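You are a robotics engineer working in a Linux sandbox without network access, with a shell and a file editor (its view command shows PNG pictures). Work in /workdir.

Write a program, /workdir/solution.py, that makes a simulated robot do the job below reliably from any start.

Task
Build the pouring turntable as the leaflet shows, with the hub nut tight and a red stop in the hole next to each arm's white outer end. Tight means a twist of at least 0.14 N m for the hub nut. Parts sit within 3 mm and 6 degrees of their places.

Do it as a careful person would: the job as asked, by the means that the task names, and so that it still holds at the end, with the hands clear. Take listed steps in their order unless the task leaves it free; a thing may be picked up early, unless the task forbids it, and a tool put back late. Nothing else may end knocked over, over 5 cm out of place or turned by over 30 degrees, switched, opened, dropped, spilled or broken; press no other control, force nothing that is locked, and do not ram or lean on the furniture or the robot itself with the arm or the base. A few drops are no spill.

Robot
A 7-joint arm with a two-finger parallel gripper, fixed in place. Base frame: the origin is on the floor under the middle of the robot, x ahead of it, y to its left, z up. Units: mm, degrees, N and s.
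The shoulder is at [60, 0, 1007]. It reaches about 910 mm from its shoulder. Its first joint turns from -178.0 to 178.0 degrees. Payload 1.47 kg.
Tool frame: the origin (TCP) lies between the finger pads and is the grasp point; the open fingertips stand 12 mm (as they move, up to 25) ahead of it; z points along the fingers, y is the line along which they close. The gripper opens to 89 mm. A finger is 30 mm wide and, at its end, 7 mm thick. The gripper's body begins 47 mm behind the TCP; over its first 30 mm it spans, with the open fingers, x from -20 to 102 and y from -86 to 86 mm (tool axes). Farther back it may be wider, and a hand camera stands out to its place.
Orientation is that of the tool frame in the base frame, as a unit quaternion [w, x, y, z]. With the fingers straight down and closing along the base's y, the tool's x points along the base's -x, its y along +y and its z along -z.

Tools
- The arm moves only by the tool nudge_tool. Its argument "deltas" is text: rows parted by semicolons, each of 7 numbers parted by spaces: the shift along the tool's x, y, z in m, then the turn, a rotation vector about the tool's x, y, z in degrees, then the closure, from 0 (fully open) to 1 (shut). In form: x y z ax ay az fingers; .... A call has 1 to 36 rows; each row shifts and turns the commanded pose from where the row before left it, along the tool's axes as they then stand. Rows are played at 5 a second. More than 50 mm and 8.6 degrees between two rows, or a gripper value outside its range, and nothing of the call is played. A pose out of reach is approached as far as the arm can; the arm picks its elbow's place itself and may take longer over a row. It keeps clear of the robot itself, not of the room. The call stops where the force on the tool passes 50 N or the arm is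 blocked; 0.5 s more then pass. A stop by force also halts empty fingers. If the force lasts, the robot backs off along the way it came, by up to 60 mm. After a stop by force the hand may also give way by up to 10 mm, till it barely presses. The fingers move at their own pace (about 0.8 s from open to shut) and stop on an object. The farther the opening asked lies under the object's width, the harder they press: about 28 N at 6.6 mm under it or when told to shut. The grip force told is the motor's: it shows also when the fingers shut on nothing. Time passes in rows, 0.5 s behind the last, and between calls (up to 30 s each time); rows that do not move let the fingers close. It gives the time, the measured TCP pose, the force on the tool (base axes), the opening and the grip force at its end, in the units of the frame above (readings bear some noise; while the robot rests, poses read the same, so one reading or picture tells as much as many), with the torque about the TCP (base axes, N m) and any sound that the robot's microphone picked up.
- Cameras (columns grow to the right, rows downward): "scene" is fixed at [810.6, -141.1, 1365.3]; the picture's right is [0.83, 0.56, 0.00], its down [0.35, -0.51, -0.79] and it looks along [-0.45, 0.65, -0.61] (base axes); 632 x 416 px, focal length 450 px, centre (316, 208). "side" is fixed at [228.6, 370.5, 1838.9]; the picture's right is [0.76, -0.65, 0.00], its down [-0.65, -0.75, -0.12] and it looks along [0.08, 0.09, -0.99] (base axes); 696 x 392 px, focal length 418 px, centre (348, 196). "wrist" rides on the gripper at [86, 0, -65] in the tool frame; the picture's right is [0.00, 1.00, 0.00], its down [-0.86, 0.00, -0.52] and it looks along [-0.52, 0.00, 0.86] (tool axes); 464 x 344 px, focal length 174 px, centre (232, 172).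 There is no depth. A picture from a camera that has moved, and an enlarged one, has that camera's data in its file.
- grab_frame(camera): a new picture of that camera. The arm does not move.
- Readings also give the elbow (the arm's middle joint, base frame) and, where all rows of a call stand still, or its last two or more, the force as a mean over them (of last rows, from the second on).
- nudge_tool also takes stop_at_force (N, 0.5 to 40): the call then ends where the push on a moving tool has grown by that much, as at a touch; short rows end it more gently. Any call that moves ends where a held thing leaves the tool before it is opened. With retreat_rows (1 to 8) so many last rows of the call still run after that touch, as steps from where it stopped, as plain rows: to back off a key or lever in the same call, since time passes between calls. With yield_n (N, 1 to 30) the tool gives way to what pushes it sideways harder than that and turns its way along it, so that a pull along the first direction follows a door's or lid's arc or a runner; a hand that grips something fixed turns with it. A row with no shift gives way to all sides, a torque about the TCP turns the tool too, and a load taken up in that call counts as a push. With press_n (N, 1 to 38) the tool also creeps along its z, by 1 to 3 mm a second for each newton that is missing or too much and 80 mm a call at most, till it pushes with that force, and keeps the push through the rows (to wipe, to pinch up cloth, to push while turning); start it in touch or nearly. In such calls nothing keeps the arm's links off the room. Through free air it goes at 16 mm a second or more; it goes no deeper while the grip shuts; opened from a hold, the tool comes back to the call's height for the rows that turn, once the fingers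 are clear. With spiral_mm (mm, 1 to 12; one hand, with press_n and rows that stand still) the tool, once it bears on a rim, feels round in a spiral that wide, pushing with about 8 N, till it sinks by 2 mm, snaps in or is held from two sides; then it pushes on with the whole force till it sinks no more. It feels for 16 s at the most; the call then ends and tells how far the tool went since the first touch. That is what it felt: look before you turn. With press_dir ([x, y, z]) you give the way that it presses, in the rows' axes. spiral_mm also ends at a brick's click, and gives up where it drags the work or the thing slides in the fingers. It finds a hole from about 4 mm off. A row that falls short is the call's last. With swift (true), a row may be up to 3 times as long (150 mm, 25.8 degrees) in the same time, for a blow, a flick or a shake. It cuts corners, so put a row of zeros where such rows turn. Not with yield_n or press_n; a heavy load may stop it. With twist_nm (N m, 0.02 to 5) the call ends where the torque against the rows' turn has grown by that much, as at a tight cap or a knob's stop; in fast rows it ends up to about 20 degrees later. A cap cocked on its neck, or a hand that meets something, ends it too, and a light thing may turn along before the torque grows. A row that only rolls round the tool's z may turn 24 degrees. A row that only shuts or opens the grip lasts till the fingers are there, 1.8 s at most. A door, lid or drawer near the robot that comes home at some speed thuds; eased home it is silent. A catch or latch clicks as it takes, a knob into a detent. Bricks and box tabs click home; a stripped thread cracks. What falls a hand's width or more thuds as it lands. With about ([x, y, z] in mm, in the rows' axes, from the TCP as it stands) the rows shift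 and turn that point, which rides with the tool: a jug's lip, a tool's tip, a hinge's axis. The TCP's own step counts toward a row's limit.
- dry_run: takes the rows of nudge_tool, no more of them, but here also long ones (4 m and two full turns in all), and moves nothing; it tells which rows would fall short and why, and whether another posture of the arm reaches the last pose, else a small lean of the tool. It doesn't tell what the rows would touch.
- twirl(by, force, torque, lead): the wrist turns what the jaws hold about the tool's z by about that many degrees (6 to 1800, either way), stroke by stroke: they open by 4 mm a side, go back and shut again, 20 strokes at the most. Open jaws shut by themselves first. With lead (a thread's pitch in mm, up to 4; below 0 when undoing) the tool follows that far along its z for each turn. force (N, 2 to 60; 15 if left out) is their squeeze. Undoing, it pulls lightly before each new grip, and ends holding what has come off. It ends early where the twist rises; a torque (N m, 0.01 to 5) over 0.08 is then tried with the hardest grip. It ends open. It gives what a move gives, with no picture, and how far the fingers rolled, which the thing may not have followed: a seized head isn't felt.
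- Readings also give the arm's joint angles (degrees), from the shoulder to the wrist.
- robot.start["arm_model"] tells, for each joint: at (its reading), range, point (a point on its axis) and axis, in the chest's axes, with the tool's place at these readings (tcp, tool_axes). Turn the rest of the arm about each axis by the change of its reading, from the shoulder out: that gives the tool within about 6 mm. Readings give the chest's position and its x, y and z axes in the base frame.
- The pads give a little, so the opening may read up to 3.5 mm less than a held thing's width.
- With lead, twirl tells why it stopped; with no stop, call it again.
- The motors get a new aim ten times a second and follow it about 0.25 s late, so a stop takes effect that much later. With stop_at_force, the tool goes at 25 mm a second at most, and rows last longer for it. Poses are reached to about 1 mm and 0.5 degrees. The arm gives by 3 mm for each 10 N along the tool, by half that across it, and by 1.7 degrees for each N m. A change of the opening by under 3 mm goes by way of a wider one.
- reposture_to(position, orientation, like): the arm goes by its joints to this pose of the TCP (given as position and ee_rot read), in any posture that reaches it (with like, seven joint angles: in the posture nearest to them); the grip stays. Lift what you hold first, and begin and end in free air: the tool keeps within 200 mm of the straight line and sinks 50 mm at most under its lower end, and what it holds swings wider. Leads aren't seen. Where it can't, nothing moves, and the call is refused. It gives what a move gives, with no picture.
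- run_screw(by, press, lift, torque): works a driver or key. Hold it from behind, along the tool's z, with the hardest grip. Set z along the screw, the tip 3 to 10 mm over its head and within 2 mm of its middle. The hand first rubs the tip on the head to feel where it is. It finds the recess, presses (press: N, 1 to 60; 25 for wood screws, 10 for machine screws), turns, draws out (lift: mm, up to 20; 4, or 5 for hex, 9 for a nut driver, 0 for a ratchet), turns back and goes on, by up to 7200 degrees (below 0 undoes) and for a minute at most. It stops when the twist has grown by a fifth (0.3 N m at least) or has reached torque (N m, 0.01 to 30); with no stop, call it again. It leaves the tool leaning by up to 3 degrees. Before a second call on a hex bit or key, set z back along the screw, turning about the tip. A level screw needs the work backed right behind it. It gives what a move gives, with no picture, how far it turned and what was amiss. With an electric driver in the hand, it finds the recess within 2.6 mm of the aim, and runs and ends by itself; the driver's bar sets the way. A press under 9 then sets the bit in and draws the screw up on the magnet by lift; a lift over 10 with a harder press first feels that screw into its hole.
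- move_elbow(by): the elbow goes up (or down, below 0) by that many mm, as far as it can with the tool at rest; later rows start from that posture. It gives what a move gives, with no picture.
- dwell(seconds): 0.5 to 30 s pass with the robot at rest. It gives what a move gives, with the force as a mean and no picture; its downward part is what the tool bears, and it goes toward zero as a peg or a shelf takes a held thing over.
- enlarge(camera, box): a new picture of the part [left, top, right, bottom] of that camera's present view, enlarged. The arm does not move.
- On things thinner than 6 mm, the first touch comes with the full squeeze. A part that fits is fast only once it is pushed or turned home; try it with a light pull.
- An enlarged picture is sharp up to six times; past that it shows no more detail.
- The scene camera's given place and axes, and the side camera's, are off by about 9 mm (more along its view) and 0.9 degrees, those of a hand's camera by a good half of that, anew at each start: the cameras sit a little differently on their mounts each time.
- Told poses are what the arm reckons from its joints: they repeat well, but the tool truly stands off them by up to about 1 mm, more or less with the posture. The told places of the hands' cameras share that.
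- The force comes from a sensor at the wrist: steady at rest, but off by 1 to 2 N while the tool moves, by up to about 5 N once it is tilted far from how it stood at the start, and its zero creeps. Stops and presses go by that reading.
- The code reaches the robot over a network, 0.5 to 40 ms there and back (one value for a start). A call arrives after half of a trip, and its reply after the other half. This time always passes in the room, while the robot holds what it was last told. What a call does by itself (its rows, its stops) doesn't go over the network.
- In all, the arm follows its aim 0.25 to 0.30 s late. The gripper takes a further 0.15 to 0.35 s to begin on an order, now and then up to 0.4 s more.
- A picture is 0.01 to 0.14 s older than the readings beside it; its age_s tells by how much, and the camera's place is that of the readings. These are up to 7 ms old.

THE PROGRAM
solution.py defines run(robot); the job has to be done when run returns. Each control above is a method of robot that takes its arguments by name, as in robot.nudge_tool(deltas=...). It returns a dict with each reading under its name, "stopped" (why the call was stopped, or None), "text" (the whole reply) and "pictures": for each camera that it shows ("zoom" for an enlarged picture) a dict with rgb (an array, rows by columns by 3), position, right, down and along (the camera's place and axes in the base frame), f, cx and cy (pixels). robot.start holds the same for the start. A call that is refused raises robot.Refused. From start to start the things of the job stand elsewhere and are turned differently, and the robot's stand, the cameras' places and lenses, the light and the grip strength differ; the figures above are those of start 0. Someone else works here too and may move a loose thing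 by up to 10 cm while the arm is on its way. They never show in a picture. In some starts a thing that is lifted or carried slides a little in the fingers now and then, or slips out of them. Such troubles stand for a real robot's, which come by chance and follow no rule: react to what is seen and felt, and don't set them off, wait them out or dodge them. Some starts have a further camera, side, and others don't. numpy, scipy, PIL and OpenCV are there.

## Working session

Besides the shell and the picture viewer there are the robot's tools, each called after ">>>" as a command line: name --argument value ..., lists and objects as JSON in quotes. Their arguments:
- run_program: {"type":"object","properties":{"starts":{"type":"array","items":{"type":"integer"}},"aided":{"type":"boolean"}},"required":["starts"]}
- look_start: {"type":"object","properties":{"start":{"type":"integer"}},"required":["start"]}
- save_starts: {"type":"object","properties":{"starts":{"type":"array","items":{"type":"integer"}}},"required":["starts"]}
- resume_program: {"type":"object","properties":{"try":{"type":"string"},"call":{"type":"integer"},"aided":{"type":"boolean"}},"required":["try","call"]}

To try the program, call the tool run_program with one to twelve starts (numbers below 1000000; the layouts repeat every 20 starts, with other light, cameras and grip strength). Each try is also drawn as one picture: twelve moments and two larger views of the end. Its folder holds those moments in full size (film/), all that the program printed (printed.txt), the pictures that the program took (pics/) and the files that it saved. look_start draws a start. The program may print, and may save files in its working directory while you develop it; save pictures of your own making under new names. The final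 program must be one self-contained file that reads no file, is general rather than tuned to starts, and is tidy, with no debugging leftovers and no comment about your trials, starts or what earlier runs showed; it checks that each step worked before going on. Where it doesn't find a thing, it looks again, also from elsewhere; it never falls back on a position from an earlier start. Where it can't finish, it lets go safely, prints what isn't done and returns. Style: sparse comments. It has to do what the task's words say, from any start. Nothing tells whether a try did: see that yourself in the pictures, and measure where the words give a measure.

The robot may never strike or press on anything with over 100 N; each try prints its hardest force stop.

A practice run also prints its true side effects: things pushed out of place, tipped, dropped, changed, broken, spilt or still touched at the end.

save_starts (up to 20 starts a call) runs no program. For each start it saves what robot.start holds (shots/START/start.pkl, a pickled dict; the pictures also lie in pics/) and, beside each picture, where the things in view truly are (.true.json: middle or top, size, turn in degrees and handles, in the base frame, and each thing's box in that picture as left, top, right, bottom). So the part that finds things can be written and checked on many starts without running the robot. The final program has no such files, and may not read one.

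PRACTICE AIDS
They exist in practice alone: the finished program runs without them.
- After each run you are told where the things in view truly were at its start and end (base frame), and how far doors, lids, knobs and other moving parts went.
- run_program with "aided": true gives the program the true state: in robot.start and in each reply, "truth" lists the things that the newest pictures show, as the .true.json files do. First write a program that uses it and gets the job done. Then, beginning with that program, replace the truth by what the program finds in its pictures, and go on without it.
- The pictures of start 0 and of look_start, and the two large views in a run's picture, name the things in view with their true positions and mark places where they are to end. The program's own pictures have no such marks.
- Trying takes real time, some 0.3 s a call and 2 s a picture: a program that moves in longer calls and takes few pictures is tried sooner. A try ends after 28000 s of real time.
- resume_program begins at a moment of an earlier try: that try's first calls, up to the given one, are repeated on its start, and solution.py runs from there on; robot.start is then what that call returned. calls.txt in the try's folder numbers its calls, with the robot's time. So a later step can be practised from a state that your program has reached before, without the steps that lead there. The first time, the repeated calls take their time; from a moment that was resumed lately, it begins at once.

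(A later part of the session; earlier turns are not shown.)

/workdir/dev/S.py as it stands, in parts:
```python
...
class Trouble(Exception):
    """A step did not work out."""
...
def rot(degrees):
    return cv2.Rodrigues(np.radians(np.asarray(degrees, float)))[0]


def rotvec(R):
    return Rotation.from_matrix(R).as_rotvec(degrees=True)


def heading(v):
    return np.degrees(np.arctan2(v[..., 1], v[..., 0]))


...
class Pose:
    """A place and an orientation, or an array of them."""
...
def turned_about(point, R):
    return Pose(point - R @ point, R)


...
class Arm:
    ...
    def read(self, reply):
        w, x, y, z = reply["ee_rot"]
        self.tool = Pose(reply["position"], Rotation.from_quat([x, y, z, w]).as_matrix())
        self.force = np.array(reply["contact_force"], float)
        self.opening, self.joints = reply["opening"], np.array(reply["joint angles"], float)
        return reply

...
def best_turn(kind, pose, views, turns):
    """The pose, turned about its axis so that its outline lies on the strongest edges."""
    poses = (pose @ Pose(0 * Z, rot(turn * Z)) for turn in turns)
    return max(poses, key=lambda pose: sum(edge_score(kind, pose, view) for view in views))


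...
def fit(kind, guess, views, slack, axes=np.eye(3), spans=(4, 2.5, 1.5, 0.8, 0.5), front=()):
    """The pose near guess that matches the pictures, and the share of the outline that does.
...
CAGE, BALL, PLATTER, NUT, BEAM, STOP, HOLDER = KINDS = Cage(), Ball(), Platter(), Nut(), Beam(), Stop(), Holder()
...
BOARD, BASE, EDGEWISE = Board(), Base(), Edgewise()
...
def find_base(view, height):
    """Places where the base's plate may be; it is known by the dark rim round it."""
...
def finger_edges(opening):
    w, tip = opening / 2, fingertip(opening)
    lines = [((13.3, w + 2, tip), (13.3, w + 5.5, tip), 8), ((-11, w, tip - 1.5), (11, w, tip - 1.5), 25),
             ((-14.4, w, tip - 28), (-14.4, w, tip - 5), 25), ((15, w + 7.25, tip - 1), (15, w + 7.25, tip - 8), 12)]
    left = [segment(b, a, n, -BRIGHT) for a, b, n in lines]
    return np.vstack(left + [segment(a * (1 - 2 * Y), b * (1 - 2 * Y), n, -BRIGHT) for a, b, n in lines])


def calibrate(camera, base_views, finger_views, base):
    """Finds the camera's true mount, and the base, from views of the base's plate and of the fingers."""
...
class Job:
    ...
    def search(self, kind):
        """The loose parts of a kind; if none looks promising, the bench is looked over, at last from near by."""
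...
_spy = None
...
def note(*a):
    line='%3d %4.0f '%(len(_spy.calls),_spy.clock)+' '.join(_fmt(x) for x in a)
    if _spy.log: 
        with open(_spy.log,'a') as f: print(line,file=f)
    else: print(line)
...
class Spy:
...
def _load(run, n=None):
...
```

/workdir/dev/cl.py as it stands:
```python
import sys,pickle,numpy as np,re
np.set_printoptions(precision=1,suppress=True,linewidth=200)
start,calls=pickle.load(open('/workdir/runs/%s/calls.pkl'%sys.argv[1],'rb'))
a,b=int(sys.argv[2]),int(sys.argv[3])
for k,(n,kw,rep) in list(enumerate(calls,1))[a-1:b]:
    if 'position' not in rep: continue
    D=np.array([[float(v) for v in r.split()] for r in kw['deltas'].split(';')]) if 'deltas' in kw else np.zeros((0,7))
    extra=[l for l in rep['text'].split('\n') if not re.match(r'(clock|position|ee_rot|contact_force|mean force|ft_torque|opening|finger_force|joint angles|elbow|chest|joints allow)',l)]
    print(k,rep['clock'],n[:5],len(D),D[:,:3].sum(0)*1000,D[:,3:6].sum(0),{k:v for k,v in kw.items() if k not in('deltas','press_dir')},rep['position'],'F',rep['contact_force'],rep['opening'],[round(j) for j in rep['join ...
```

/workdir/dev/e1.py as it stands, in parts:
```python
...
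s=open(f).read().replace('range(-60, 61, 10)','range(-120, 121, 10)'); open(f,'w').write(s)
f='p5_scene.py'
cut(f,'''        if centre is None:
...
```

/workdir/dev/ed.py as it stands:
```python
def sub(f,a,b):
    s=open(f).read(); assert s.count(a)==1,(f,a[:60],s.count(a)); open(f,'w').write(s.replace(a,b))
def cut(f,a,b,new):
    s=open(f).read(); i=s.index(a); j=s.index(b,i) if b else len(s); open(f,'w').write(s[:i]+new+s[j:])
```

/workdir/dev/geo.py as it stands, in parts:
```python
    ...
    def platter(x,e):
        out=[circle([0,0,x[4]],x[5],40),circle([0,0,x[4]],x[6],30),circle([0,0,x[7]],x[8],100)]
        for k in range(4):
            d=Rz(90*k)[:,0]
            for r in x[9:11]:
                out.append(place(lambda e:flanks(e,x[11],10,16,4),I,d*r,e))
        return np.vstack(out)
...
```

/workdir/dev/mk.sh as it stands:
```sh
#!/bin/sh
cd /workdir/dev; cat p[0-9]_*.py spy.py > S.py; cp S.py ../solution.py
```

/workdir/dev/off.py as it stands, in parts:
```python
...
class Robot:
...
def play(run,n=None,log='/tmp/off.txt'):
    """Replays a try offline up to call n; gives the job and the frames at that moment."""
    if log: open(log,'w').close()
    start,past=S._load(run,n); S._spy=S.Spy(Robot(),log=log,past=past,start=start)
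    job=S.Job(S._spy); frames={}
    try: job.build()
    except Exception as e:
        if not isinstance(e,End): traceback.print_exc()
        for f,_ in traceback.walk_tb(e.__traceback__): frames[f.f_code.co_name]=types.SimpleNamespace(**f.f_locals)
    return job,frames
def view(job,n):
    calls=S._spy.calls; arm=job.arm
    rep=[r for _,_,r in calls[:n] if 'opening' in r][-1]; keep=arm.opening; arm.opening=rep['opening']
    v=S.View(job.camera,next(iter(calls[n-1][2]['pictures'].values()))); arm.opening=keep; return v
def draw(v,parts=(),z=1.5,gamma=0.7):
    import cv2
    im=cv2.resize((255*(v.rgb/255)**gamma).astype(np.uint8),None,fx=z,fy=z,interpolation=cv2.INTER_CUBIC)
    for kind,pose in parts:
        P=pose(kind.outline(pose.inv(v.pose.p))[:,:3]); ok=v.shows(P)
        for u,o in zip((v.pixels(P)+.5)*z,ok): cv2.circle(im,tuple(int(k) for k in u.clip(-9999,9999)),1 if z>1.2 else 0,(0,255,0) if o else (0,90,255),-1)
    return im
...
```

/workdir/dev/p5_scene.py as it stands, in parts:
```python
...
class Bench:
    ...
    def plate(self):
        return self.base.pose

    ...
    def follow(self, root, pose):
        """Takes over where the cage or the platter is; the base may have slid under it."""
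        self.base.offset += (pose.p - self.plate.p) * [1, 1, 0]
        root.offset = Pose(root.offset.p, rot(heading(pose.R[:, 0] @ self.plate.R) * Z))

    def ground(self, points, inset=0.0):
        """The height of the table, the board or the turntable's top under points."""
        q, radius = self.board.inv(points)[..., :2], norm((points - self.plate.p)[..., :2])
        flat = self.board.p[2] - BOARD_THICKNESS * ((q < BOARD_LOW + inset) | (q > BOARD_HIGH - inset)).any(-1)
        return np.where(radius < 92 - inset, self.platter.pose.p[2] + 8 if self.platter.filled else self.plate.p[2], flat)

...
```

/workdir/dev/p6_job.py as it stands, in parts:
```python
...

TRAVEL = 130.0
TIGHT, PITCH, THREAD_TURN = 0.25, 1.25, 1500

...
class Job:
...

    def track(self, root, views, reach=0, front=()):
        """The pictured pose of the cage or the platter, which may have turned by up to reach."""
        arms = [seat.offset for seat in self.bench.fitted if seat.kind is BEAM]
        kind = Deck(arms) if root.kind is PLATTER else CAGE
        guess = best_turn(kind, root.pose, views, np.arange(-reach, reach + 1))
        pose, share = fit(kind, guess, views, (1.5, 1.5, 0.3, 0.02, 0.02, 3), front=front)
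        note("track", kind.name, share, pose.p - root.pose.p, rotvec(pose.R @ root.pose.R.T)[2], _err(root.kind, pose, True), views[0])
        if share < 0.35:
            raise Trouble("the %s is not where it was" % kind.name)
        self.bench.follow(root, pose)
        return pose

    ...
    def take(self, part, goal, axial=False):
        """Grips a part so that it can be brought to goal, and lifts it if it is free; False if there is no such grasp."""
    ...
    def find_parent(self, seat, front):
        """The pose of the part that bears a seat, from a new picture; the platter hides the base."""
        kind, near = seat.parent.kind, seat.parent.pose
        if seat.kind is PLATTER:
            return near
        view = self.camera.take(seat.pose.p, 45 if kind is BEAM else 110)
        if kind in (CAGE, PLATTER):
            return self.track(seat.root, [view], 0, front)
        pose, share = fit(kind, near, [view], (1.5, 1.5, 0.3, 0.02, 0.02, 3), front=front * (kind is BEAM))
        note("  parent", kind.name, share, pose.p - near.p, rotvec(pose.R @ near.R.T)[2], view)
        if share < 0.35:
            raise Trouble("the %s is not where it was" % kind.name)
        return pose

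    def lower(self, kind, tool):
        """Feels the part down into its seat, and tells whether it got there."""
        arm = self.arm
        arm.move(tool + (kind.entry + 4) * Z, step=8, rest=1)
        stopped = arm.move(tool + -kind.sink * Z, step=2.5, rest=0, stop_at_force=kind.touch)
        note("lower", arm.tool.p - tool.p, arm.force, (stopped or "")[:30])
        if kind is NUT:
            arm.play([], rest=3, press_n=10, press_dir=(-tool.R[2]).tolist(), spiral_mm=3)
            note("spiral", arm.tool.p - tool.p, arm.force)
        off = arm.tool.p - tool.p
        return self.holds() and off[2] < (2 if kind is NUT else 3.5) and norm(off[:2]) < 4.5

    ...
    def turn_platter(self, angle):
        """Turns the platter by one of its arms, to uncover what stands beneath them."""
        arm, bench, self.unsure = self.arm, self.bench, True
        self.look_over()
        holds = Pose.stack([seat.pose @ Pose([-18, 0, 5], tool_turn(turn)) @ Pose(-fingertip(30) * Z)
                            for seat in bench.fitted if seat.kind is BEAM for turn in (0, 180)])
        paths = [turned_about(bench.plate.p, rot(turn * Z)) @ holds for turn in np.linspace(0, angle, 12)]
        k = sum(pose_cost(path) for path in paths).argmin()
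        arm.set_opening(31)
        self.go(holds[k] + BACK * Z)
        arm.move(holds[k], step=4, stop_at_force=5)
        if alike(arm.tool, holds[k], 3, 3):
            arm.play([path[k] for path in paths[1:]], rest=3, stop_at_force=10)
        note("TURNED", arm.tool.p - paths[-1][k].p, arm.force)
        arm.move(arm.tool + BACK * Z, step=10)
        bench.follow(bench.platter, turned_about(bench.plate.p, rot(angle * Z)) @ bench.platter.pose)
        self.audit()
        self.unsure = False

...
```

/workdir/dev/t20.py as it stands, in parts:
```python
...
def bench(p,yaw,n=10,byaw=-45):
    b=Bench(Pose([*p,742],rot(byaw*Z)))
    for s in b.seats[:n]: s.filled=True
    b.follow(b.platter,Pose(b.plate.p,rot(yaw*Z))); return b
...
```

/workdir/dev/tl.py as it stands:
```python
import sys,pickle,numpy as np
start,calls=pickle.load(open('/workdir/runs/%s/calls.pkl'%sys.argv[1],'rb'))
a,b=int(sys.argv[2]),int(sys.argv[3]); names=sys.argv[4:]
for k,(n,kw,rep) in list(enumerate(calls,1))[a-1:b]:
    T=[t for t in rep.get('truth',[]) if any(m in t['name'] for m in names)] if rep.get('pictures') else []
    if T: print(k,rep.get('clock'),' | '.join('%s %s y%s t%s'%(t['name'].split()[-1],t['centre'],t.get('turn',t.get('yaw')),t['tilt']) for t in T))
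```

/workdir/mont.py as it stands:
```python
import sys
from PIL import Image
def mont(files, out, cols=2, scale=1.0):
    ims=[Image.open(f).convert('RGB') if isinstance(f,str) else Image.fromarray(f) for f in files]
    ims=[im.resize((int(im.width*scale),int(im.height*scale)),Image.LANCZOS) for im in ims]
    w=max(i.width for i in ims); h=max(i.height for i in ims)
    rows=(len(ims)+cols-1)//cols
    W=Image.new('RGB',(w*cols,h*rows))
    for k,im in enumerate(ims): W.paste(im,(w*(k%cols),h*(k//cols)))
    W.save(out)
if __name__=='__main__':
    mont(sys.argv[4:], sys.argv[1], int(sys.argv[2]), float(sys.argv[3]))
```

```bash
cd /workdir/dev; python tl.py 026_start34 1 560 stop | awk '{k=$0; sub(/^[0-9]+ [A-Za-z]+ /,"",k); if(k!=p) print; p=k}' | cut -c1-220 | head -60; grep -n "TROUBLE\|PARK\|MISS" ../runs/026_start34/log.txt | head -20
```

```text
2 None stop [314.0, 535.0, 758.0] y109.0 t0 | stop [312.0, 482.0, 760.0] y-45.0 t0 | stop [298.0, 417.0, 747.0] y174.0 t0 | stop [386.0, 447.0, 758.0] y-91.0 t0
473 None stop [314.0, 535.0, 758.0] y109.0 t0 | stop [312.0, 482.0, 760.0] y-45.0 t0 | stop [298.0, 417.0, 747.0] y174.0 t0 | stop [549.0, 644.0, 835.0] y-161.0 t1
479 None stop [314.0, 535.0, 758.0] y109.0 t0 | stop [312.0, 482.0, 760.0] y-45.0 t0 | stop [298.0, 417.0, 747.0] y174.0 t0 | stop [549.0, 645.0, 834.0] y-161.0 t0
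485 None stop [314.0, 535.0, 758.0] y109.0 t0 | stop [312.0, 482.0, 760.0] y-45.0 t0 | stop [298.0, 417.0, 747.0] y174.0 t0 | stop [559.0, 660.0, 749.0] y135.0 t91
515 None stop [314.0, 535.0, 758.0] y109.0 t0 | stop [312.0, 482.0, 760.0] y-45.0 t0 | stop [552.0, 642.0, 833.0] y-135.0 t1 | stop [559.0, 660.0, 749.0] y135.0 t91
521 None stop [314.0, 535.0, 758.0] y109.0 t0 | stop [312.0, 482.0, 760.0] y-45.0 t0 | stop [552.0, 641.0, 807.0] y-135.0 t0 | stop [559.0, 660.0, 749.0] y135.0 t91
537 None stop [314.0, 535.0, 758.0] y109.0 t0 | stop [379.0, 654.0, 836.0] y18.0 t0 | stop [552.0, 641.0, 807.0] y-135.0 t0 | stop [559.0, 660.0, 749.0] y135.0 t91
543 None stop [314.0, 535.0, 758.0] y109.0 t0 | stop [380.0, 652.0, 807.0] y16.0 t0 | stop [553.0, 640.0, 807.0] y-136.0 t0 | stop [559.0, 660.0, 749.0] y135.0 t91
559 None stop [540.0, 465.0, 833.0] y101.0 t1 | stop [380.0, 652.0, 807.0] y16.0 t0 | stop [553.0, 640.0, 807.0] y-136.0 t0 | stop [559.0, 660.0, 749.0] y135.0 t91
9: 37   48 TROUBLE INJECTED at the hover, 0 mm off
88:218  344 TROUBLE INJECTED at the hover, 0 mm off
103:251  559 TROUBLE the platter is not where it was
115:279  608 TROUBLE INJECTED at the hover, 0 mm off
126:306  661 PARK [582.8 442.4 773.5] 32.00 0.00
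155:373  759 TROUBLE INJECTED at the hover, 6 mm off
167:397  808 TROUBLE the arm has moved
172:407  826 PARK [603.9 403.  770.8] 0.00 0.00
208:476  935 MISS
279:584 1121 TROUBLE there is no grasp on the stop
281:588 1128 TROUBLE there is no grasp on the stop
283:592 1137 TROUBLE there is no grasp on the stop
296:644 1192 TROUBLE there is no grasp on the stop
309:702 1252 TROUBLE there is no grasp on the stop
322:760 1313 TROUBLE there is no grasp on the stop
335:814 1369 TROUBLE there is no grasp on the stop
348:872 1429 TROUBLE there is no grasp on the stop
```

```bash
cd /workdir/dev; cat > t25.py <<'E'
import off,S,sys,cv2,numpy as np
from S import *
run=sys.argv[1]
line=[l for l in open('/workdir/runs/%s/log.txt'%run) if 'calibrated' in l][0]; last=int(line.split()[0])
start,past=S._load(run,last); S._spy=S.Spy(off.Robot(),log='/tmp/x.txt',past=past,start=start); job=S.Job(S._spy); S._spy.calls=list(past)
V=[off.view(job,k+1) for k,c in enumerate(past) if c[0] in('grab_frame','enlarge')]
first=V[0]; bv=[V[1]]+V[2::2]; fv=V[3::2]
b1,s1=calibrate(job.camera,bv[:1],[],find_base(first,760)[0])
b,s=calibrate(job.camera,bv,fv,b1); print(b,s,[t for t in start['truth'] if 'base' in t['name']])
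class F(Kind):
    def __init__(s,o): s.o=o
    def outline(s,eye): return finger_edges(s.o)
ims=[off.draw(v,[(BASE,Pose(b))],z=1.3) for v in bv]+[off.draw(v,[(F(v.opening),v.tool)],z=1.3) for v in fv[:2]]
cv2.imwrite('/tmp/m.png',np.vstack([np.hstack(ims[i:i+3]) for i in range(0,6,3)])[...,::-1])
E
python t25.py 026_start47
```

```text
[424.4 451.  760.8] 0.9636870099180043 []
```

View /tmp/m.png

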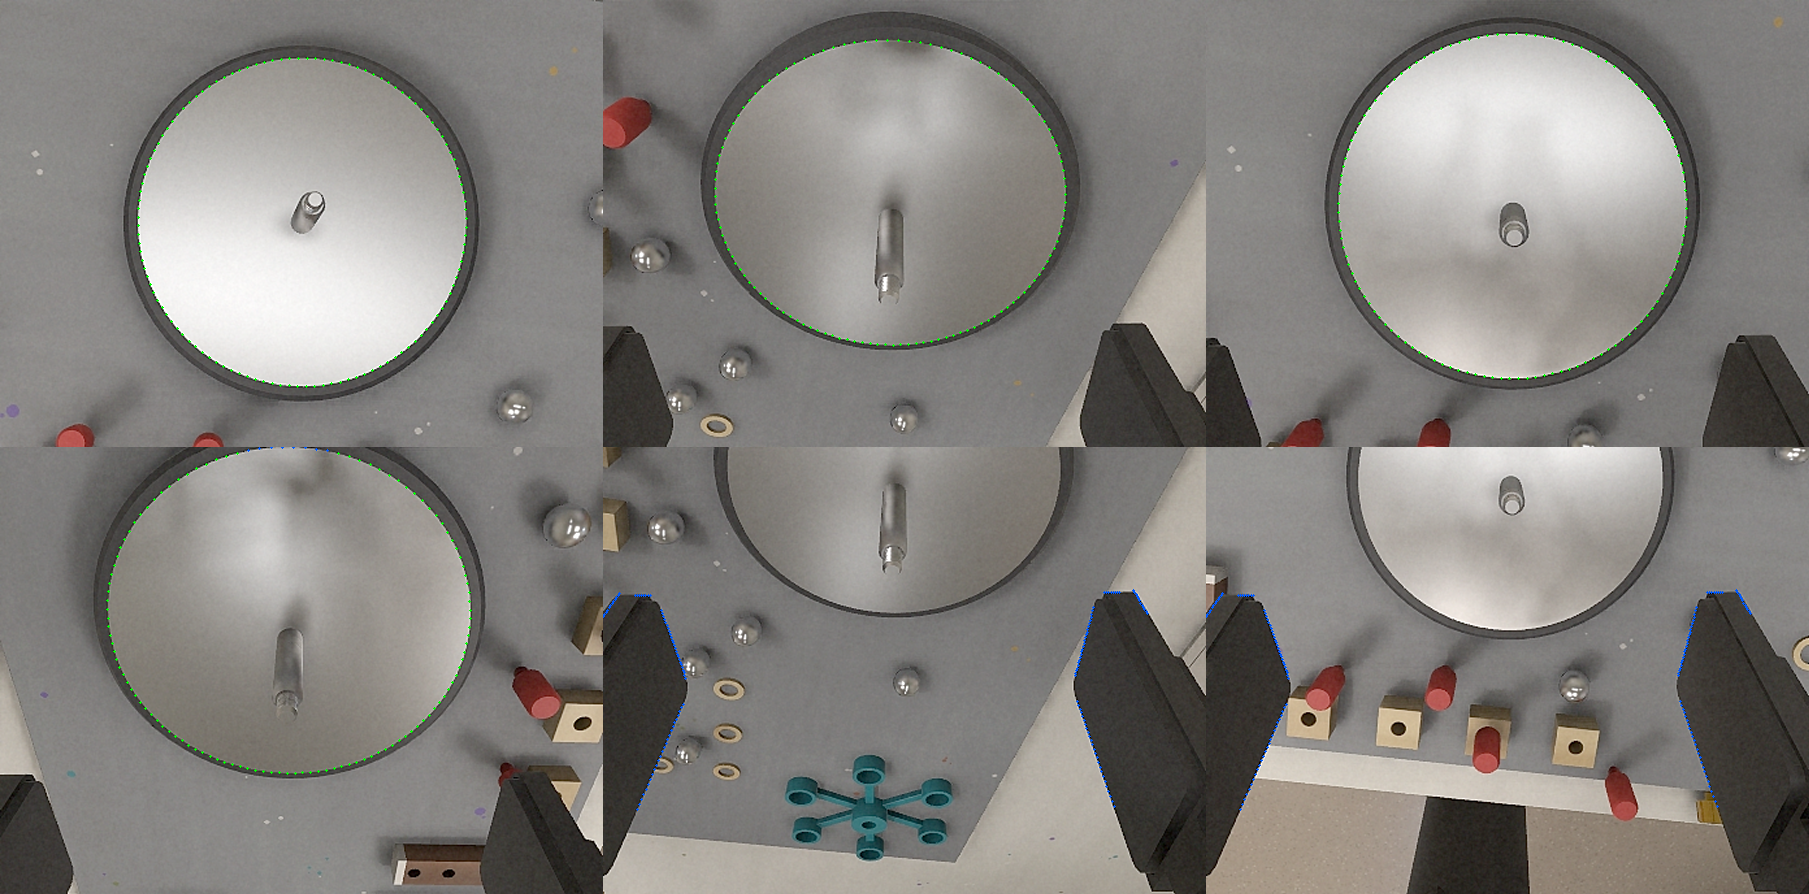

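```bash
cd /workdir/dev; awk '$1>=395 && $1<=505' ../runs/026_start34/log.txt | cut -c1-200; python tl.py 026_start34 455 500 arm | cut -c1-220; python cl.py 026_start34 470 486
```

```text
395  799 inspect arm:45(e20 t10/34) stop:95(e1) [527.3 457.8 741.9]
395  799 plan arm 0.48 37 [25.  -0.  21.9] 0.00 [560.4  13.   48.8 -85. ]
397  808 pregrasp arm 0.32 [ 0.4 -1.5  0. ] [-0.  -0.1  0.5] <pic 397>
397  808 TROUBLE the arm has moved
401  813 inspect arm:95(e1 t34/34) stop:94(e1) [520.5 459.9 741.9]
401  813 plan arm 0.57 37 [10.  -0.  21.9] 0.00 [ 556.5   42.8   55.  -110.3]
403  819 pregrasp arm 0.97 [ 0.4 -0.  -0.1] [ 0.2 -0.1 -0.1] <pic 403>
406  824 gripped 23.90 [-0.2  0.5  0. ]
407  826 PARK [603.9 403.  770.8] 0.00 0.00
410  830   stopped nudge_tool stopped in row 1: the held thing left the tool; the commanded pose is now the measured one
411  833   down [ 0.6 -0.1  8.6] [-0.4  0.1  0.7]
418  843 inspect arm:99(e1) [603.9 403.  741.9]
424  849 inspect arm:100(e1) [608.5 396.  741.9]
424  849 plan arm 0.37 37 [ 0.   0.  23.4] 0.00 [601.5  -0.3  58.3 -87.8]
426  854 pregrasp arm 0.99 [ 0.2 -0.  -0.2] [0.2 0.2 0. ] <pic 426>
429  859 gripped 23.90 [-0.2  0.2 -0.1]
432  863 inhand arm 0.98 [-0.9  0.  -0. ] [-0.2 -0.3 -0.2] <pic 432>
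433  863 track platter 0.92 [ 0.6 -0.4 -0.2] 0.06 yaw_err 0.1 <pic 433>
435  867 lower [ 0.2  0.2 -0.2] [-0.4  0.5  0.7] 
438  870 track platter 0.93 [ 0.3  0.2 -0.2] -0.26 yaw_err -0.1 <pic 438>
438  870   sits arm 0.94 [ 0.1 -0.1 -0.2] 0.17 <pic 438>
442  875 inspect arm:96(e1) [ 66.9 726.5 741.9]
442  875 plan arm 0.66 37 [39.9 -0.  28.1] 8.00 [617.4   7.6  57.  -61.3]
444  879 pregrasp arm 1.00 [-0.2  0.1 -0.2] [ 0.1  0.4 -0. ] <pic 444>
447  884 gripped 23.90 [-0.1  0.4 -0.2]
450  890 inhand arm 0.90 [ 0.2 -0.   0.5] [ 0.1 -0.4  0.1] <pic 450>
451  890 track platter 0.93 [-0.8 -0.  -0.3] 0.24 yaw_err 0.1 <pic 451>
453  893 lower [-0.1  0.2  0.2] [0.1 0.5 1.7] 
456  897 track platter 0.93 [0.1 0.6 0.2] 0.12 yaw_err 0.2 <pic 456>
456  897   sits arm 0.93 [-0.   0.1  0.1] 0.15 <pic 456>
460  907 track platter 0.79 [-0.   0.1  0.1] -0.03 yaw_err 0.2 <pic 458>
460  907   sits hub nut 0.82 [ 0.1 -0.3  0.6] 0.30 <pic 458>
460  907   sits arm 0.95 [-0.3 -0.3  0. ] 0.24 <pic 458>
460  907   sits arm 0.71 [ 0.4 -0.4  0.2] 0.38 <pic 458>
460  907   sits arm 0.94 [0.2 0.4 0.2] 0.10 <pic 458>
460  907   sits arm 0.74 [ 0.   0.1 -0.3] 1.35 <pic 458>
460  907 audit xxxxxxxxxxxxxx....
465  916 inspect stop:93(e1) stop:89(e1) stop:84(e1) stop:74(e1) [386.3 447.4 741.9]
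465  916 plan stop 0.69 29 [-10.   0.  19.] 30.00 [ 461.7   46.7   42.1 -116. ]
467  922 pregrasp stop 1.00 [ 0.2 -0.3 -0.1] [-0.2  0.4 -0. ] <pic 467>
470  927 gripped 15.60 [0.1 0.3 0.2]
473  932 inhand stop 0.75 [-0.3 -0.  -0.2] [-0.3  0.7 -0.2] <pic 473>
474  932   parent arm 0.41 [-2.1  2.   0. ] -1.75 <pic 474>
476  935 lower [ 0.6 -0.3  3.6] [0.1 0.7 0.8] stopped in row 6: the force on
476  935 MISS
479  938 inhand stop 0.76 [-0.1 -0.   0.1] [0. 0. 0.] <pic 479>
480  938   parent arm 0.37 [-0.7  3.7  0. ] -1.19 <pic 480>
482  941 lower [-0.4  0.5  1.7] [-0.2  0.2  2. ] 
485  945 track platter 0.47 [ 1.  -0.9 -0. ] -1.60 yaw_err 0.6 <pic 485>
485  945   sits stop 0.18 [-0.8  2.   0.8] 12.38 <pic 485>
490  956 track platter 0.58 [-1.3  0.1 -0.2] -0.50 yaw_err 0.1 <pic 488>
490  956   sits hub nut 0.84 [0.3 0.4 0.6] 0.25 <pic 488>
490  956   sits arm 0.29 [ 0.5  1.4 -0.1] 3.01 <pic 488>
490  956   sits arm 0.74 [ 0.2 -0.5  0.1] 0.26 <pic 488>
490  956   sits arm 0.93 [-0.   0.7  0.1] 0.11 <pic 488>
490  956   sits arm 0.79 [ 0.   0.  -0.1] 0.87 <pic 488>
490  956   sits stop 0.08 [ 1.7 -2.1  0.6] 8.74 <pic 488>
493  967 SETTLE [1.4 0.7 4. ]
498  979 track platter 0.75 [ 0.8  0.5 -0. ] 0.33 yaw_err 0.4 <pic 496>
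498  979   sits hub nut 0.85 [-0.3 -0.2  0.6] 0.10 <pic 496>
498  979   sits arm 0.96 [ 0.   0.1 -0. ] 0.23 <pic 496>
498  979   sits arm 0.75 [ 0.3 -0.6  0.1] 0.41 <pic 496>
498  979   sits arm 0.93 [0.1 0.6 0.1] 0.10 <pic 496>
498  979   sits arm 0.76 [ 0.  -0.  -0.1] 1.15 <pic 496>
498  979   sits stop 0.10 [0.7 1.2 0.5] 1.63 <pic 496>
498  979 audit xxxxxxxxxxxxxx....
502  986 inspect stop:100(e1 t93/91) stop:83(e2 t5/0) stop:81(e11 t176/0) [459.9 560.  741.9]
456 None arm [399.0, 503.0, 795.0] y-137.0 t0 | arm [403.0, 619.0, 795.0] y133.0 t0 | arm [520.0, 616.0, 795.0] y44.0 t0 | arm [516.0, 499.0, 795.0] y-47.0 t0
458 None arm [399.0, 503.0, 795.0] y-137.0 t0 | arm [403.0, 619.0, 795.0] y133.0 t0 | arm [520.0, 616.0, 795.0] y44.0 t0 | arm [516.0, 499.0, 795.0] y-47.0 t0
460 None arm [399.0, 503.0, 795.0] y-137.0 t0 | arm [403.0, 619.0, 795.0] y133.0 t0 | arm [520.0, 616.0, 795.0] y44.0 t0 | arm [516.0, 499.0, 795.0] y-47.0 t0
463 None arm [399.0, 503.0, 795.0] y-137.0 t0 | arm [403.0, 619.0, 795.0] y133.0 t0 | arm [520.0, 616.0, 795.0] y44.0 t0 | arm [516.0, 499.0, 795.0] y-47.0 t0
465 None arm [399.0, 503.0, 795.0] y-137.0 t0 | arm [403.0, 619.0, 795.0] y133.0 t0 | arm [520.0, 616.0, 795.0] y44.0 t0 | arm [516.0, 499.0, 795.0] y-47.0 t0
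467 None arm [399.0, 503.0, 795.0] y-137.0 t0 | arm [403.0, 619.0, 795.0] y133.0 t0 | arm [520.0, 616.0, 795.0] y44.0 t0 | arm [516.0, 499.0, 795.0] y-47.0 t0
473 None arm [397.0, 505.0, 795.0] y-140.0 t0 | arm [405.0, 622.0, 795.0] y131.0 t0 | arm [522.0, 614.0, 795.0] y41.0 t0 | arm [514.0, 497.0, 795.0] y-49.0 t0
474 None arm [397.0, 505.0, 795.0] y-140.0 t0 | arm [405.0, 622.0, 795.0] y131.0 t0 | arm [522.0, 614.0, 795.0] y41.0 t0 | arm [514.0, 497.0, 795.0] y-49.0 t0
479 None arm [396.0, 505.0, 795.0] y-141.0 t0 | arm [405.0, 621.0, 795.0] y131.0 t0 | arm [522.0, 614.0, 798.0] y41.0 t11 | arm [514.0, 496.0, 795.0] y-49.0 t0
480 None arm [396.0, 505.0, 795.0] y-141.0 t0 | arm [405.0, 621.0, 795.0] y131.0 t0 | arm [522.0, 614.0, 798.0] y41.0 t11 | arm [514.0, 496.0, 795.0] y-49.0 t0
485 None arm [396.0, 505.0, 795.0] y-140.0 t0 | arm [405.0, 621.0, 795.0] y131.0 t0 | arm [522.0, 614.0, 799.0] y40.0 t18 | arm [514.0, 496.0, 795.0] y-49.0 t0
488 None arm [396.0, 505.0, 795.0] y-140.0 t0 | arm [405.0, 621.0, 795.0] y131.0 t0 | arm [522.0, 614.0, 799.0] y40.0 t18 | arm [514.0, 496.0, 795.0] y-49.0 t0
490 None arm [396.0, 505.0, 795.0] y-140.0 t0 | arm [405.0, 621.0, 795.0] y131.0 t0 | arm [522.0, 614.0, 799.0] y40.0 t18 | arm [514.0, 496.0, 795.0] y-49.0 t0
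496 None arm [397.0, 505.0, 795.0] y-140.0 t0 | arm [405.0, 621.0, 795.0] y131.0 t0 | arm [522.0, 614.0, 795.0] y42.0 t0 | arm [515.0, 497.0, 795.0] y-49.0 t0
498 None arm [397.0, 505.0, 795.0] y-140.0 t0 | arm [405.0, 621.0, 795.0] y131.0 t0 | arm [522.0, 614.0, 795.0] y42.0 t0 | arm [515.0, 497.0, 795.0] y-49.0 t0
500 None arm [397.0, 505.0, 795.0] y-140.0 t0 | arm [405.0, 621.0, 795.0] y131.0 t0 | arm [522.0, 614.0, 795.0] y42.0 t0 | arm [515.0, 497.0, 795.0] y-49.0 t0
470 926.8 nudge 2 [0. 0. 0.] [0. 0. 0.] {} [386.9, 446.9, 784.4] F [0.1, 0.3, 0.2] 15.6 [53, 30, -8, 112, 50, 45, -118] 
471 928.1 nudge 4 [ 12.3  -0.1 -21.8] [0. 0. 0.] {} [387.7, 446.4, 809.6] F [0.2, 0.5, 0.0] 15.6 [55, 27, -11, 112, 49, 48, -116] 
472 932.1 nudge 17 [179.2 159.4  43.6] [-35.4   0.6  61.4] {} [548.6, 643.1, 861.3] F [-0.4, 0.0, -0.4] 15.6 [68, 62, -29, 56, 38, 39, -18] 
475 933.4 nudge 3 [-5.6 -1.4 10.5] [-1.  -0.8  1.5] {} [547.6, 644.7, 849.0] F [0.1, 0.2, 0.0] 15.6 [68, 64, -30, 55, 37, 39, -16] 
476 935.4 nudge 6 [-7.   0.4 11.7] [ 0.2 -0.3  0. ] {'stop_at_force': 3} [548.2, 644.0, 839.0] F [0.1, 0.7, 0.8] 15.6 [68, 65, -29, 54, 37, 38, -16] stopped in row 6: the force on the tool changed by as much as was asked; the commanded pose now lies on the row's line, as far along as the tool got
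477 937.0 nudge 5 [  5.8  -0.1 -10.5] [0. 0. 0.] {} [548.1, 643.9, 851.0] F [-0.1, 0.2, 0.1] 15.6 [68, 64, -29, 55, 37, 39, -15] 
478 938.3 nudge 4 [ 5.3  0.6 -7.7] [ 0.7  0.1 -1.6] {} [549.1, 644.1, 860.2] F [-0.1, 0.1, -0.4] 15.6 [67, 63, -29, 54, 37, 41, -17] 
481 939.6 nudge 3 [-3.8 -1.6 10.5] [-0.8  0.1  1. ] {} [548.4, 646.4, 848.9] F [0.2, 0.2, -0.1] 15.6 [67, 64, -29, 53, 36, 40, -15] 
482 941.3 nudge 6 [-6.4  0.3 12.1] [0.3 0.1 0.1] {'stop_at_force': 3} [548.4, 647.1, 836.9] F [-0.2, 0.2, 2.0] 15.6 [67, 65, -28, 53, 36, 38, -16] 
483 942.9 nudge 2 [0. 0. 0.] [0. 0. 0.] {} [548.4, 647.1, 835.5] F [0.1, 0.3, -0.2] 22.8 [67, 66, -28, 53, 36, 38, -16] 
484 944.8 nudge 7 [ 19.6  -0.  -34.9] [0. 0. 0.] {} [548.5, 646.8, 876.0] F [0.2, 0.5, 0.1] 22.8 [67, 62, -29, 52, 35, 42, -14] 
486 946.1 move_ 0 [0. 0. 0.] [0. 0. 0.] {'by': 200} [548.4, 646.6, 875.7] F [0.0, 0.1, -0.1] 22.8 [64, 61, -21, 53, 26, 40, -11] out of reach, approached as far as the arm can: row 1
```

```bash
cd /workdir/runs; python - <<'E'
import glob,re,numpy as np
P={};T={}
for f in sorted(glob.glob('0[12]*/log.txt')):
    if f<'014': continue
    L=open(f).read().split('\n')
    for i,l in enumerate(L):
        m=re.search(r'parent (\w+) ([\d.]+) \[(.*?)\] (\S+)',l)
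        if m: P.setdefault(m[1],[]).append((float(m[2]),f[:11],l.strip()[:70]))
        m=re.search(r'track (\w+) ([\d.]+) \[(.*?)\] (\S+) yaw_err (\S+)',l)
        if m and 'inhand' in L[i-1]: T.setdefault(m[1]+'/'+L[i-1].split('inhand')[1].split()[0],[]).append((float(m[2]),abs(float(m[5])),abs(float(m[4])),f[:11],l.strip()[:80]))
for k,v in P.items():
    v.sort(); print(k,len(v),np.percentile([a[0] for a in v],[1,5,25,50]))
    for a in v[:8]: print('  ',a)
for k,v in T.items():
    v.sort(); print(k,len(v),np.percentile([a[0] for a in v],[1,5,25,50]))
    for a in v[:4]: print('  ',a)
    print('  worst yaw'); 
    for a in sorted(v,key=lambda a:-a[1])[:4]: print('  ',a)
    print('  largest turn'); 
    for a in sorted(v,key=lambda a:-a[2])[:3]: print('  ',a)
E
```

```text
base 65 [0.67 0.68 0.71 0.74]
   (0.67, '019_start22', '37   46   parent base 0.67 [ 0.1  0.3 -0.1] 0.00 <pic 37>')
   (0.67, '023_start46', '50   63   parent base 0.67 [-0.   0.4  0.2] -0.00 <pic 50>')
   (0.67, '025_start31', '33   42   parent base 0.67 [-0.1 -0.1 -0.1] 0.00 <pic 33>')
   (0.68, '016_start22', '37   46   parent base 0.68 [ 0.   0.2 -0.1] 0.00 <pic 37>')
   (0.68, '024_start25', '60   83   parent base 0.68 [-0.1  0.2  0.1] -0.00 <pic 60>')
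   (0.68, '025_start25', '36   47   parent base 0.68 [ 0.2 -0.   0. ] -0.00 <pic 36>')
   (0.68, '026_start31', '34   42   parent base 0.68 [-0.1 -0.3 -0.1] 0.00 <pic 34>')
   (0.69, '026_start44', '84  126   parent base 0.69 [ 0.1  0.1 -0.1] 0.00 <pic 84>')
arm 181 [0.354 0.78  0.89  0.93 ]
   (0.24, '017_start28', '647 1203   parent arm 0.24 [-1.8 -1.3  0. ] -2.06 <pic 647>')
   (0.29, '025_start38', '575 1058   parent arm 0.29 [-0.4 -4.4  0.6] 3.42 <pic 575>')
   (0.37, '026_start34', '480  938   parent arm 0.37 [-0.7  3.7  0. ] -1.19 <pic 480>')
   (0.41, '026_start34', '474  932   parent arm 0.41 [-2.1  2.   0. ] -1.75 <pic 474>')
   (0.64, '024_start26', '528 1023   parent arm 0.64 [-0.1 -2.2 -0.1] 2.45 <pic 528>')
   (0.75, '017_start28', '476  926   parent arm 0.75 [0.8 0.4 0.2] 0.22 <pic 476>')
   (0.75, '026_start40', '509  951   parent arm 0.75 [0.1 0.  0.1] 0.63 <pic 509>')
   (0.77, '014_start6/', '374  719   parent arm 0.77 [-0.1  0.3  0.1] -0.25 <pic 374>')
cage/ball 362 [0.56   0.5805 0.63   0.67  ]
   (0.51, 0.3, 0.01, '026_start40', '97  147 track cage 0.51 [ 0.2 -0.3 -0.1] 0.01 yaw_err -0.3 <pic 97>')
   (0.53, 0.0, 0.04, '014_start18', '143  191 track cage 0.53 [ 0.1  0.3 -0.3] 0.04 yaw_err -0.0 <pic 143>')
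   (0.54, 0.1, 0.08, '016_start30', '98  135 track cage 0.54 [-0.6  0.3 -0.1] 0.08 yaw_err -0.1 <pic 98>')
   (0.56, 0.1, 0.1, '025_start25', '72  104 track cage 0.56 [ 0.3 -0.3 -0.4] 0.10 yaw_err 0.1 <pic 72>')
  worst yaw
   (0.63, 0.7, 0.03, '015_start17', '106  138 track cage 0.63 [-0.1 -0.4 -0.4] -0.03 yaw_err -0.7 <pic 106>')
   (0.63, 0.7, 0.09, '015_start17', '88  115 track cage 0.63 [ 0.3  0.4 -0.5] 0.09 yaw_err -0.7 <pic 88>')
   (0.57, 0.6, 0.09, '017_start30', '74  106 track cage 0.57 [ 0.1 -0.1 -0.3] 0.09 yaw_err 0.6 <pic 74>')
   (0.71, 0.6, 0.26, '026_start40', '74  111 track cage 0.71 [-0.3  0.2 -0.1] -0.26 yaw_err -0.6 <pic 74>')
  largest turn
   (0.62, 0.3, 0.31, '014_start6/', '57   77 track cage 0.62 [ 0.   0.2 -0.5] -0.31 yaw_err -0.3 <pic 57>')
   (0.56, 0.1, 0.26, '025_start23', '72  108 track cage 0.56 [-0.1 -0.5 -0. ] 0.26 yaw_err 0.1 <pic 72>')
   (0.66, 0.1, 0.26, '025_start31', '88  119 track cage 0.66 [-0.1 -0.1 -0.2] -0.26 yaw_err 0.1 <pic 88>')
platter/hub 64 [0.13  0.384 0.93  0.94 ]
   (0.13, 2.5, 0.76, '025_start34', '374  622 track platter 0.13 [-0.   0.2 -0.2] -0.76 yaw_err 2.5 <pic 374>')
   (0.13, 3.6, 3.34, '025_start34', '414  692 track platter 0.13 [-0.6  0.2 -0.2] 3.34 yaw_err 3.6 <pic 414>')
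   (0.15, 4.1, 1.26, '025_start34', '330  544 track platter 0.15 [0.8 0.6 1.9] -1.26 yaw_err -4.1 <pic 330>')
   (0.3, 0.0, 0.07, '025_start38', '301  459 track platter 0.30 [-1.  -3.2 -0.5] 0.07 yaw_err -0.0 <pic 301>')
  worst yaw
   (0.15, 4.1, 1.26, '025_start34', '330  544 track platter 0.15 [0.8 0.6 1.9] -1.26 yaw_err -4.1 <pic 330>')
   (0.13, 3.6, 3.34, '025_start34', '414  692 track platter 0.13 [-0.6  0.2 -0.2] 3.34 yaw_err 3.6 <pic 414>')
   (0.13, 2.5, 0.76, '025_start34', '374  622 track platter 0.13 [-0.   0.2 -0.2] -0.76 yaw_err 2.5 <pic 374>')
   (0.89, 0.6, 0.06, '025_start23', '329  517 track platter 0.89 [0.2 0.1 0.3] 0.06 yaw_err 0.6 <pic 329>')
  largest turn
   (0.13, 3.6, 3.34, '025_start34', '414  692 track platter 0.13 [-0.6  0.2 -0.2] 3.34 yaw_err 3.6 <pic 414>')
   (0.89, 0.6, 2.91, '025_start23', '326  515 track platter 0.89 [-0.5  0.1  0.4] -2.91 yaw_err 0.6 <pic 326>')
   (0.15, 4.1, 1.26, '025_start34', '330  544 track platter 0.15 [0.8 0.6 1.9] -1.26 yaw_err -4.1 <pic 330>')
platter/arm 234 [0.5432 0.65   0.74   0.82  ]
   (0.3, 2.3, 0.7, '024_start26', '413  828 track platter 0.30 [ 1.4 -3.8  1.6] -0.70 yaw_err 2.3 <pic 413>')
   (0.51, 0.1, 0.18, '025_start20', '618 1117 track platter 0.51 [ 0.4  0.2 -0. ] -0.18 yaw_err 0.1 <pic 618>')
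   (0.53, 0.1, 0.36, '025_start20', '671 1219 track platter 0.53 [ 0.2 -0.1  0.1] -0.36 yaw_err -0.1 <pic 671>')
   (0.57, 0.2, 0.26, '025_start20', '691 1248 track platter 0.57 [-0.1  0.   0.3] -0.26 yaw_err -0.2 <pic 691>')
  worst yaw
   (0.64, 21.1, 2.46, '016_start24', '410  771 track platter 0.64 [ 0.1 -0.2 -0. ] 2.46 yaw_err 21.1 <pic 410>')
   (0.83, 20.8, 0.18, '016_start24', '455  833 track platter 0.83 [ 0.2 -0.7  0. ] 0.18 yaw_err 20.8 <pic 455>')
   (0.67, 20.6, 0.37, '016_start24', '433  801 track platter 0.67 [ 0.2 -1.1  0.3] -0.37 yaw_err 20.6 <pic 433>')
   (0.71, 18.7, 3.98, '016_start24', '407  770 track platter 0.71 [-0.2  0.4 -0.2] 3.98 yaw_err 18.7 <pic 407>')
  largest turn
   (0.71, 18.7, 3.98, '016_start24', '407  770 track platter 0.71 [-0.2  0.4 -0.2] 3.98 yaw_err 18.7 <pic 407>')
   (0.64, 14.7, 3.14, '016_start24', '404  769 track platter 0.64 [-0.   0.2 -0.3] 3.14 yaw_err 14.7 <pic 404>')
   (0.68, 2.7, 2.71, '016_start24', '380  747 track platter 0.68 [ 0.3  0.6 -0.2] 2.71 yaw_err 2.7 <pic 380>')
```

```bash
cd /workdir/dev; python - <<'E'
from ed import *
sub('p5_scene.py','''    def ground(self, points, inset=0.0):''','''    def spin(self, angle):
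        """The motion of what is on the turntable as that turns."""
        return turned_about(self.plate.p, rot(angle * Z))

    def ground(self, points, inset=0.0):''')
sub('p6_job.py','''        guess = best_turn(kind, root.pose, views, np.arange(-reach, reach + 1))
        pose, share = fit(kind, guess, views, (1.5, 1.5, 0.3, 0.02, 0.02, 3), front=front)
''','''        guesses = root.pose, best_turn(kind, root.pose, views, np.arange(-reach, reach + 1))
        pose, share = max((fit(kind, guess, views, TRACKING, front=front) for guess in guesses), key=lambda f: f[1])
''')
sub('p6_job.py','''    def track(self, root, views, reach=0, front=()):''','''    def track(self, root, views, reach, front=()):''')
sub('p6_job.py','''TRAVEL = 130.0
''','''TRAVEL, TRACKING = 130.0, (1.5, 1.5, 0.3, 0.02, 0.02, 3)
''')
cut('p6_job.py','''        kind, near = seat.parent.kind, seat.parent.pose
''','''    def lower(self''','''        bench, kind, near = self.bench, seat.parent.kind, seat.parent.pose
        if seat.kind is PLATTER:
            return near
        view = self.camera.take(seat.pose.p, 45 if kind is BEAM else 110)
        if kind in (CAGE, PLATTER):
            return self.track(seat.root, [view], 20, front)
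        turns, front = (range(-12, 13, 2), front) if kind is BEAM else ([0], [])
        pose, share = max((fit(kind, bench.spin(turn) @ near, [view], TRACKING, front=front) for turn in turns),
                          key=lambda f: f[1])
        note("  parent", kind.name, share, pose.p - near.p, rotvec(pose.R @ near.R.T)[2], view)
        if share < (0.55 if kind is BEAM else 0.35):
            raise Trouble("the %s is not where it was" % kind.name)
        if kind is BEAM:
            turn = heading(pose.p - bench.plate.p) - heading(near.p - bench.plate.p)
            bench.follow(seat.root, bench.spin(turn) @ seat.root.pose)
        return pose

''')
sub('p6_job.py','''paths = [turned_about(bench.plate.p, rot(turn * Z)) @ holds for''','''paths = [bench.spin(turn) @ holds for''')
sub('p6_job.py','''bench.follow(bench.platter, turned_about(bench.plate.p, rot(angle * Z)) @ bench.platter.pose)''','''bench.follow(bench.platter, bench.spin(angle) @ bench.platter.pose)''')
E
cat ed.py; grep -n "def find_parent" -A24 p6_job.py; ./mk.sh
```

```text
def sub(f,a,b):
    s=open(f).read(); assert s.count(a)==1,(f,a[:60],s.count(a)); open(f,'w').write(s.replace(a,b))
def cut(f,a,b,new):
    s=open(f).read(); i=s.index(a); j=s.index(b,i) if b else len(s); open(f,'w').write(s[:i]+new+s[j:])
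278:    def find_parent(self, seat, front):
279-        """The pose of the part that bears a seat, from a new picture; the platter hides the base."""
280-        bench, kind, near = self.bench, seat.parent.kind, seat.parent.pose
281-        if seat.kind is PLATTER:
282-            return near
283-        view = self.camera.take(seat.pose.p, 45 if kind is BEAM else 110)
284-        if kind in (CAGE, PLATTER):
285-            return self.track(seat.root, [view], 20, front)
286-        turns, front = (range(-12, 13, 2), front) if kind is BEAM else ([0], [])
287-        pose, share = max((fit(kind, bench.spin(turn) @ near, [view], TRACKING, front=front) for turn in turns),
288-                          key=lambda f: f[1])
289-        note("  parent", kind.name, share, pose.p - near.p, rotvec(pose.R @ near.R.T)[2], view)
290-        if share < (0.55 if kind is BEAM else 0.35):
291-            raise Trouble("the %s is not where it was" % kind.name)
292-        if kind is BEAM:
293-            turn = heading(pose.p - bench.plate.p) - heading(near.p - bench.plate.p)
294-            bench.follow(seat.root, bench.spin(turn) @ seat.root.pose)
295-        return pose
296-
297-    def lower(self, kind, tool):
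298-        """Feels the part down into its seat, and tells whether it got there."""
299-        arm = self.arm
300-        arm.move(tool + (kind.entry + 4) * Z, step=8, rest=1)
301-        stopped = arm.move(tool + -kind.sink * Z, step=2.5, rest=0, stop_at_force=kind.touch)
302-        note("lower", arm.tool.p - tool.p, arm.force, (stopped or "")[:30])
```

```bash
cd /workdir/dev; python - <<'E'
s=open('off.py').read()
s=s.replace('''    job=S.Job(S._spy); frames={}
''','''    job=S.Job(S._spy); frames={}
    if run<'027':
        cal=S.calibrate
        def old(c,bv,fv,b):
            out=cal(c,bv,fv,b); return out if fv else (b,out[1])
        S.calibrate=old
''')
open('off.py','w').write(s)
E
time python off.py 026_start34 482 | tail -22 | cut -c1-200
```

```text
214  341 PARK [595.1 410.3 771.9] 0.00 0.00
214  341 TROUBLE replay differs at 215: enlarge / nudge_tool
214  341 PARK [595.1 410.3 771.9] 0.00 0.00
214  341 TROUBLE replay differs at 215: enlarge / nudge_tool
214  341 PARK [595.1 410.3 771.9] 0.00 0.00
214  341 TROUBLE replay differs at 215: enlarge / nudge_tool
214  341 PARK [595.1 410.3 771.9] 0.00 0.00
214  341 TROUBLE replay differs at 215: enlarge / nudge_tool
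214  341 PARK [595.1 410.3 771.9] 0.00 0.00
214  341 TROUBLE replay differs at 215: enlarge / nudge_tool
214  341 PARK [595.1 410.3 771.9] 0.00 0.00
214  341 TROUBLE replay differs at 215: enlarge / nudge_tool
214  341 PARK [595.1 410.3 771.9] 0.00 0.00
214  341 TROUBLE replay differs at 215: enlarge / nudge_tool
214  341 PARK [595.1 410.3 771.9] 0.00 0.00
214  341 TROUBLE replay differs at 215: enlarge / nudge_tool
214  341 PARK [595.1 410.3 771.9] 0.00 0.00
214  341 TROUBLE replay differs at 215: enlarge / nudge_tool
214  341 PARK [595.1 410.3 771.9] 0.00 0.00
214  341 TROUBLE replay differs at 215: enlarge / nudge_tool
214  341 PARK [595.1 410.3 771.9] 0.00 0.00
214  341 TROUBLE replay differs at 215: enlarge / nudge_toolTraceback (most recent call last):
  File "/workdir/dev/off.py", line 19, in play
    try: job.build()
         ~~~~~~~~~^^
  File "/workdir/dev/S.py", line 1838, in build
    raise trouble or Trouble("there is no progress")
  File "/workdir/dev/S.py", line 1841, in build
    self.recover()
    ~~~~~~~~~~~~^^
  File "/workdir/dev/S.py", line 1768, in recover
    self.park()
    ~~~~~~~~~^^
  File "/workdir/dev/S.py", line 1563, in park
    self.go(tool + 25 * Z)
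    ~~~~~~~^^^^^^^^^^^^^^^
  File "/workdir/dev/S.py", line 1931, in _goo
    return _go(s,tool)
  File "/workdir/dev/S.py", line 1362, in go
    stopped = self.arm.travel(tool, self.low_way(tool), 26)
  File "/workdir/dev/S.py", line 275, in travel
    stopped = self.play(self.sweep(goal, bend, step), rest=2)
  File "/workdir/dev/S.py", line 212, in play
    reply = self.read(self.robot.nudge_tool(deltas=";".join(rows[k:k + 36]), **options))
                      ~~~~~~~~~~~~~~~~~~~~~^^^^^^^^^^^^^^^^^^^^^^^^^^^^^^^^^^^^^^^^^^^^
  File "/workdir/dev/S.py", line 1907, in call
    if n!=name: raise RuntimeError('replay differs at %d: %s / %s'%(len(s.calls)+1,n,name))
                ^^^^^^^^^^^^^^^^^^^^^^^^^^^^^^^^^^^^^^^^^^^^^^^^^^^^^^^^^^^^^^^^^^^^^^^^^^^
RuntimeError: replay differs at 215: enlarge / nudge_tool

real	1m14.882s
user	1m14.909s
sys	0m0.259s
```

```bash
cd /workdir/dev; python off.py 026_start34 216 2>/dev/null | awk '$1>=196' | head -14 | cut -c1-200; echo; awk '$1>=196 && $1<=218' ../runs/026_start34/log.txt | cut -c1-200
```

```text
197  311 inhand platter 0.91 [-0. -0. -0.] [-0.   0.1 -0.1] <pic 197>
199  316 lower [ 0.1  0.3 -0.4] [ 0.8 -2.5  1.8] 
202  321 track platter 0.94 [-0.1  0.7  0.1] 0.15 yaw_err 0.1 <pic 202>
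207  327 inspect hub :95(t0 z0) stop:91(e1) [525.1 418.  741.9]
207  327 plan hub nut 0.06 43 [ 0.   0.  18.7] 0.00 [547.9  -0.   48.6  -3. ]
209  331 pregrasp hub nut 0.84 [-0.2 -0.1 -0.4] [-0.   0.1  0.1] <pic 209>
212  336 gripped 27.90 [-0.1  0.7  0.1]
214  341 TROUBLE replay differs at 215: enlarge / nudge_tool
214  341 PARK [595.1 410.3 771.9] 0.00 0.00
214  341 TROUBLE replay differs at 215: enlarge / nudge_tool
214  341 PARK [595.1 410.3 771.9] 0.00 0.00
214  341 TROUBLE replay differs at 215: enlarge / nudge_tool
214  341 PARK [595.1 410.3 771.9] 0.00 0.00
214  341 TROUBLE replay differs at 215: enlarge / nudge_tool

197  311 inhand platter 0.91 [-0. -0. -0.] [-0.   0.1 -0.1] <pic 197>
199  316 lower [ 0.1  0.3 -0.4] [ 0.8 -2.5  1.8] 
202  321 track platter 0.94 [-0.1  0.7  0.1] 0.15 yaw_err 0.1 <pic 202>
207  327 inspect hub :94(t0 z0) stop:93(e1) [525.1 418.  741.9]
207  327 plan hub nut 0.06 43 [ 0.   0.  18.7] 0.00 [548.    0.1  48.7  -3.1]
209  331 pregrasp hub nut 0.83 [-0.2 -0.1 -0.4] [-0.   0.   0.1] <pic 209>
212  336 gripped 27.90 [-0.1  0.7  0.1]
215  341 inhand hub nut 0.92 [-1.2 -0.   0.1] [ 0.2 -0.2  0. ] <pic 215>
216  341 track platter 0.94 [-0.4  0.1  0.3] 0.11 yaw_err 0.2 <pic 216>
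218  344 TROUBLE INJECTED at the hover, 0 mm off
```

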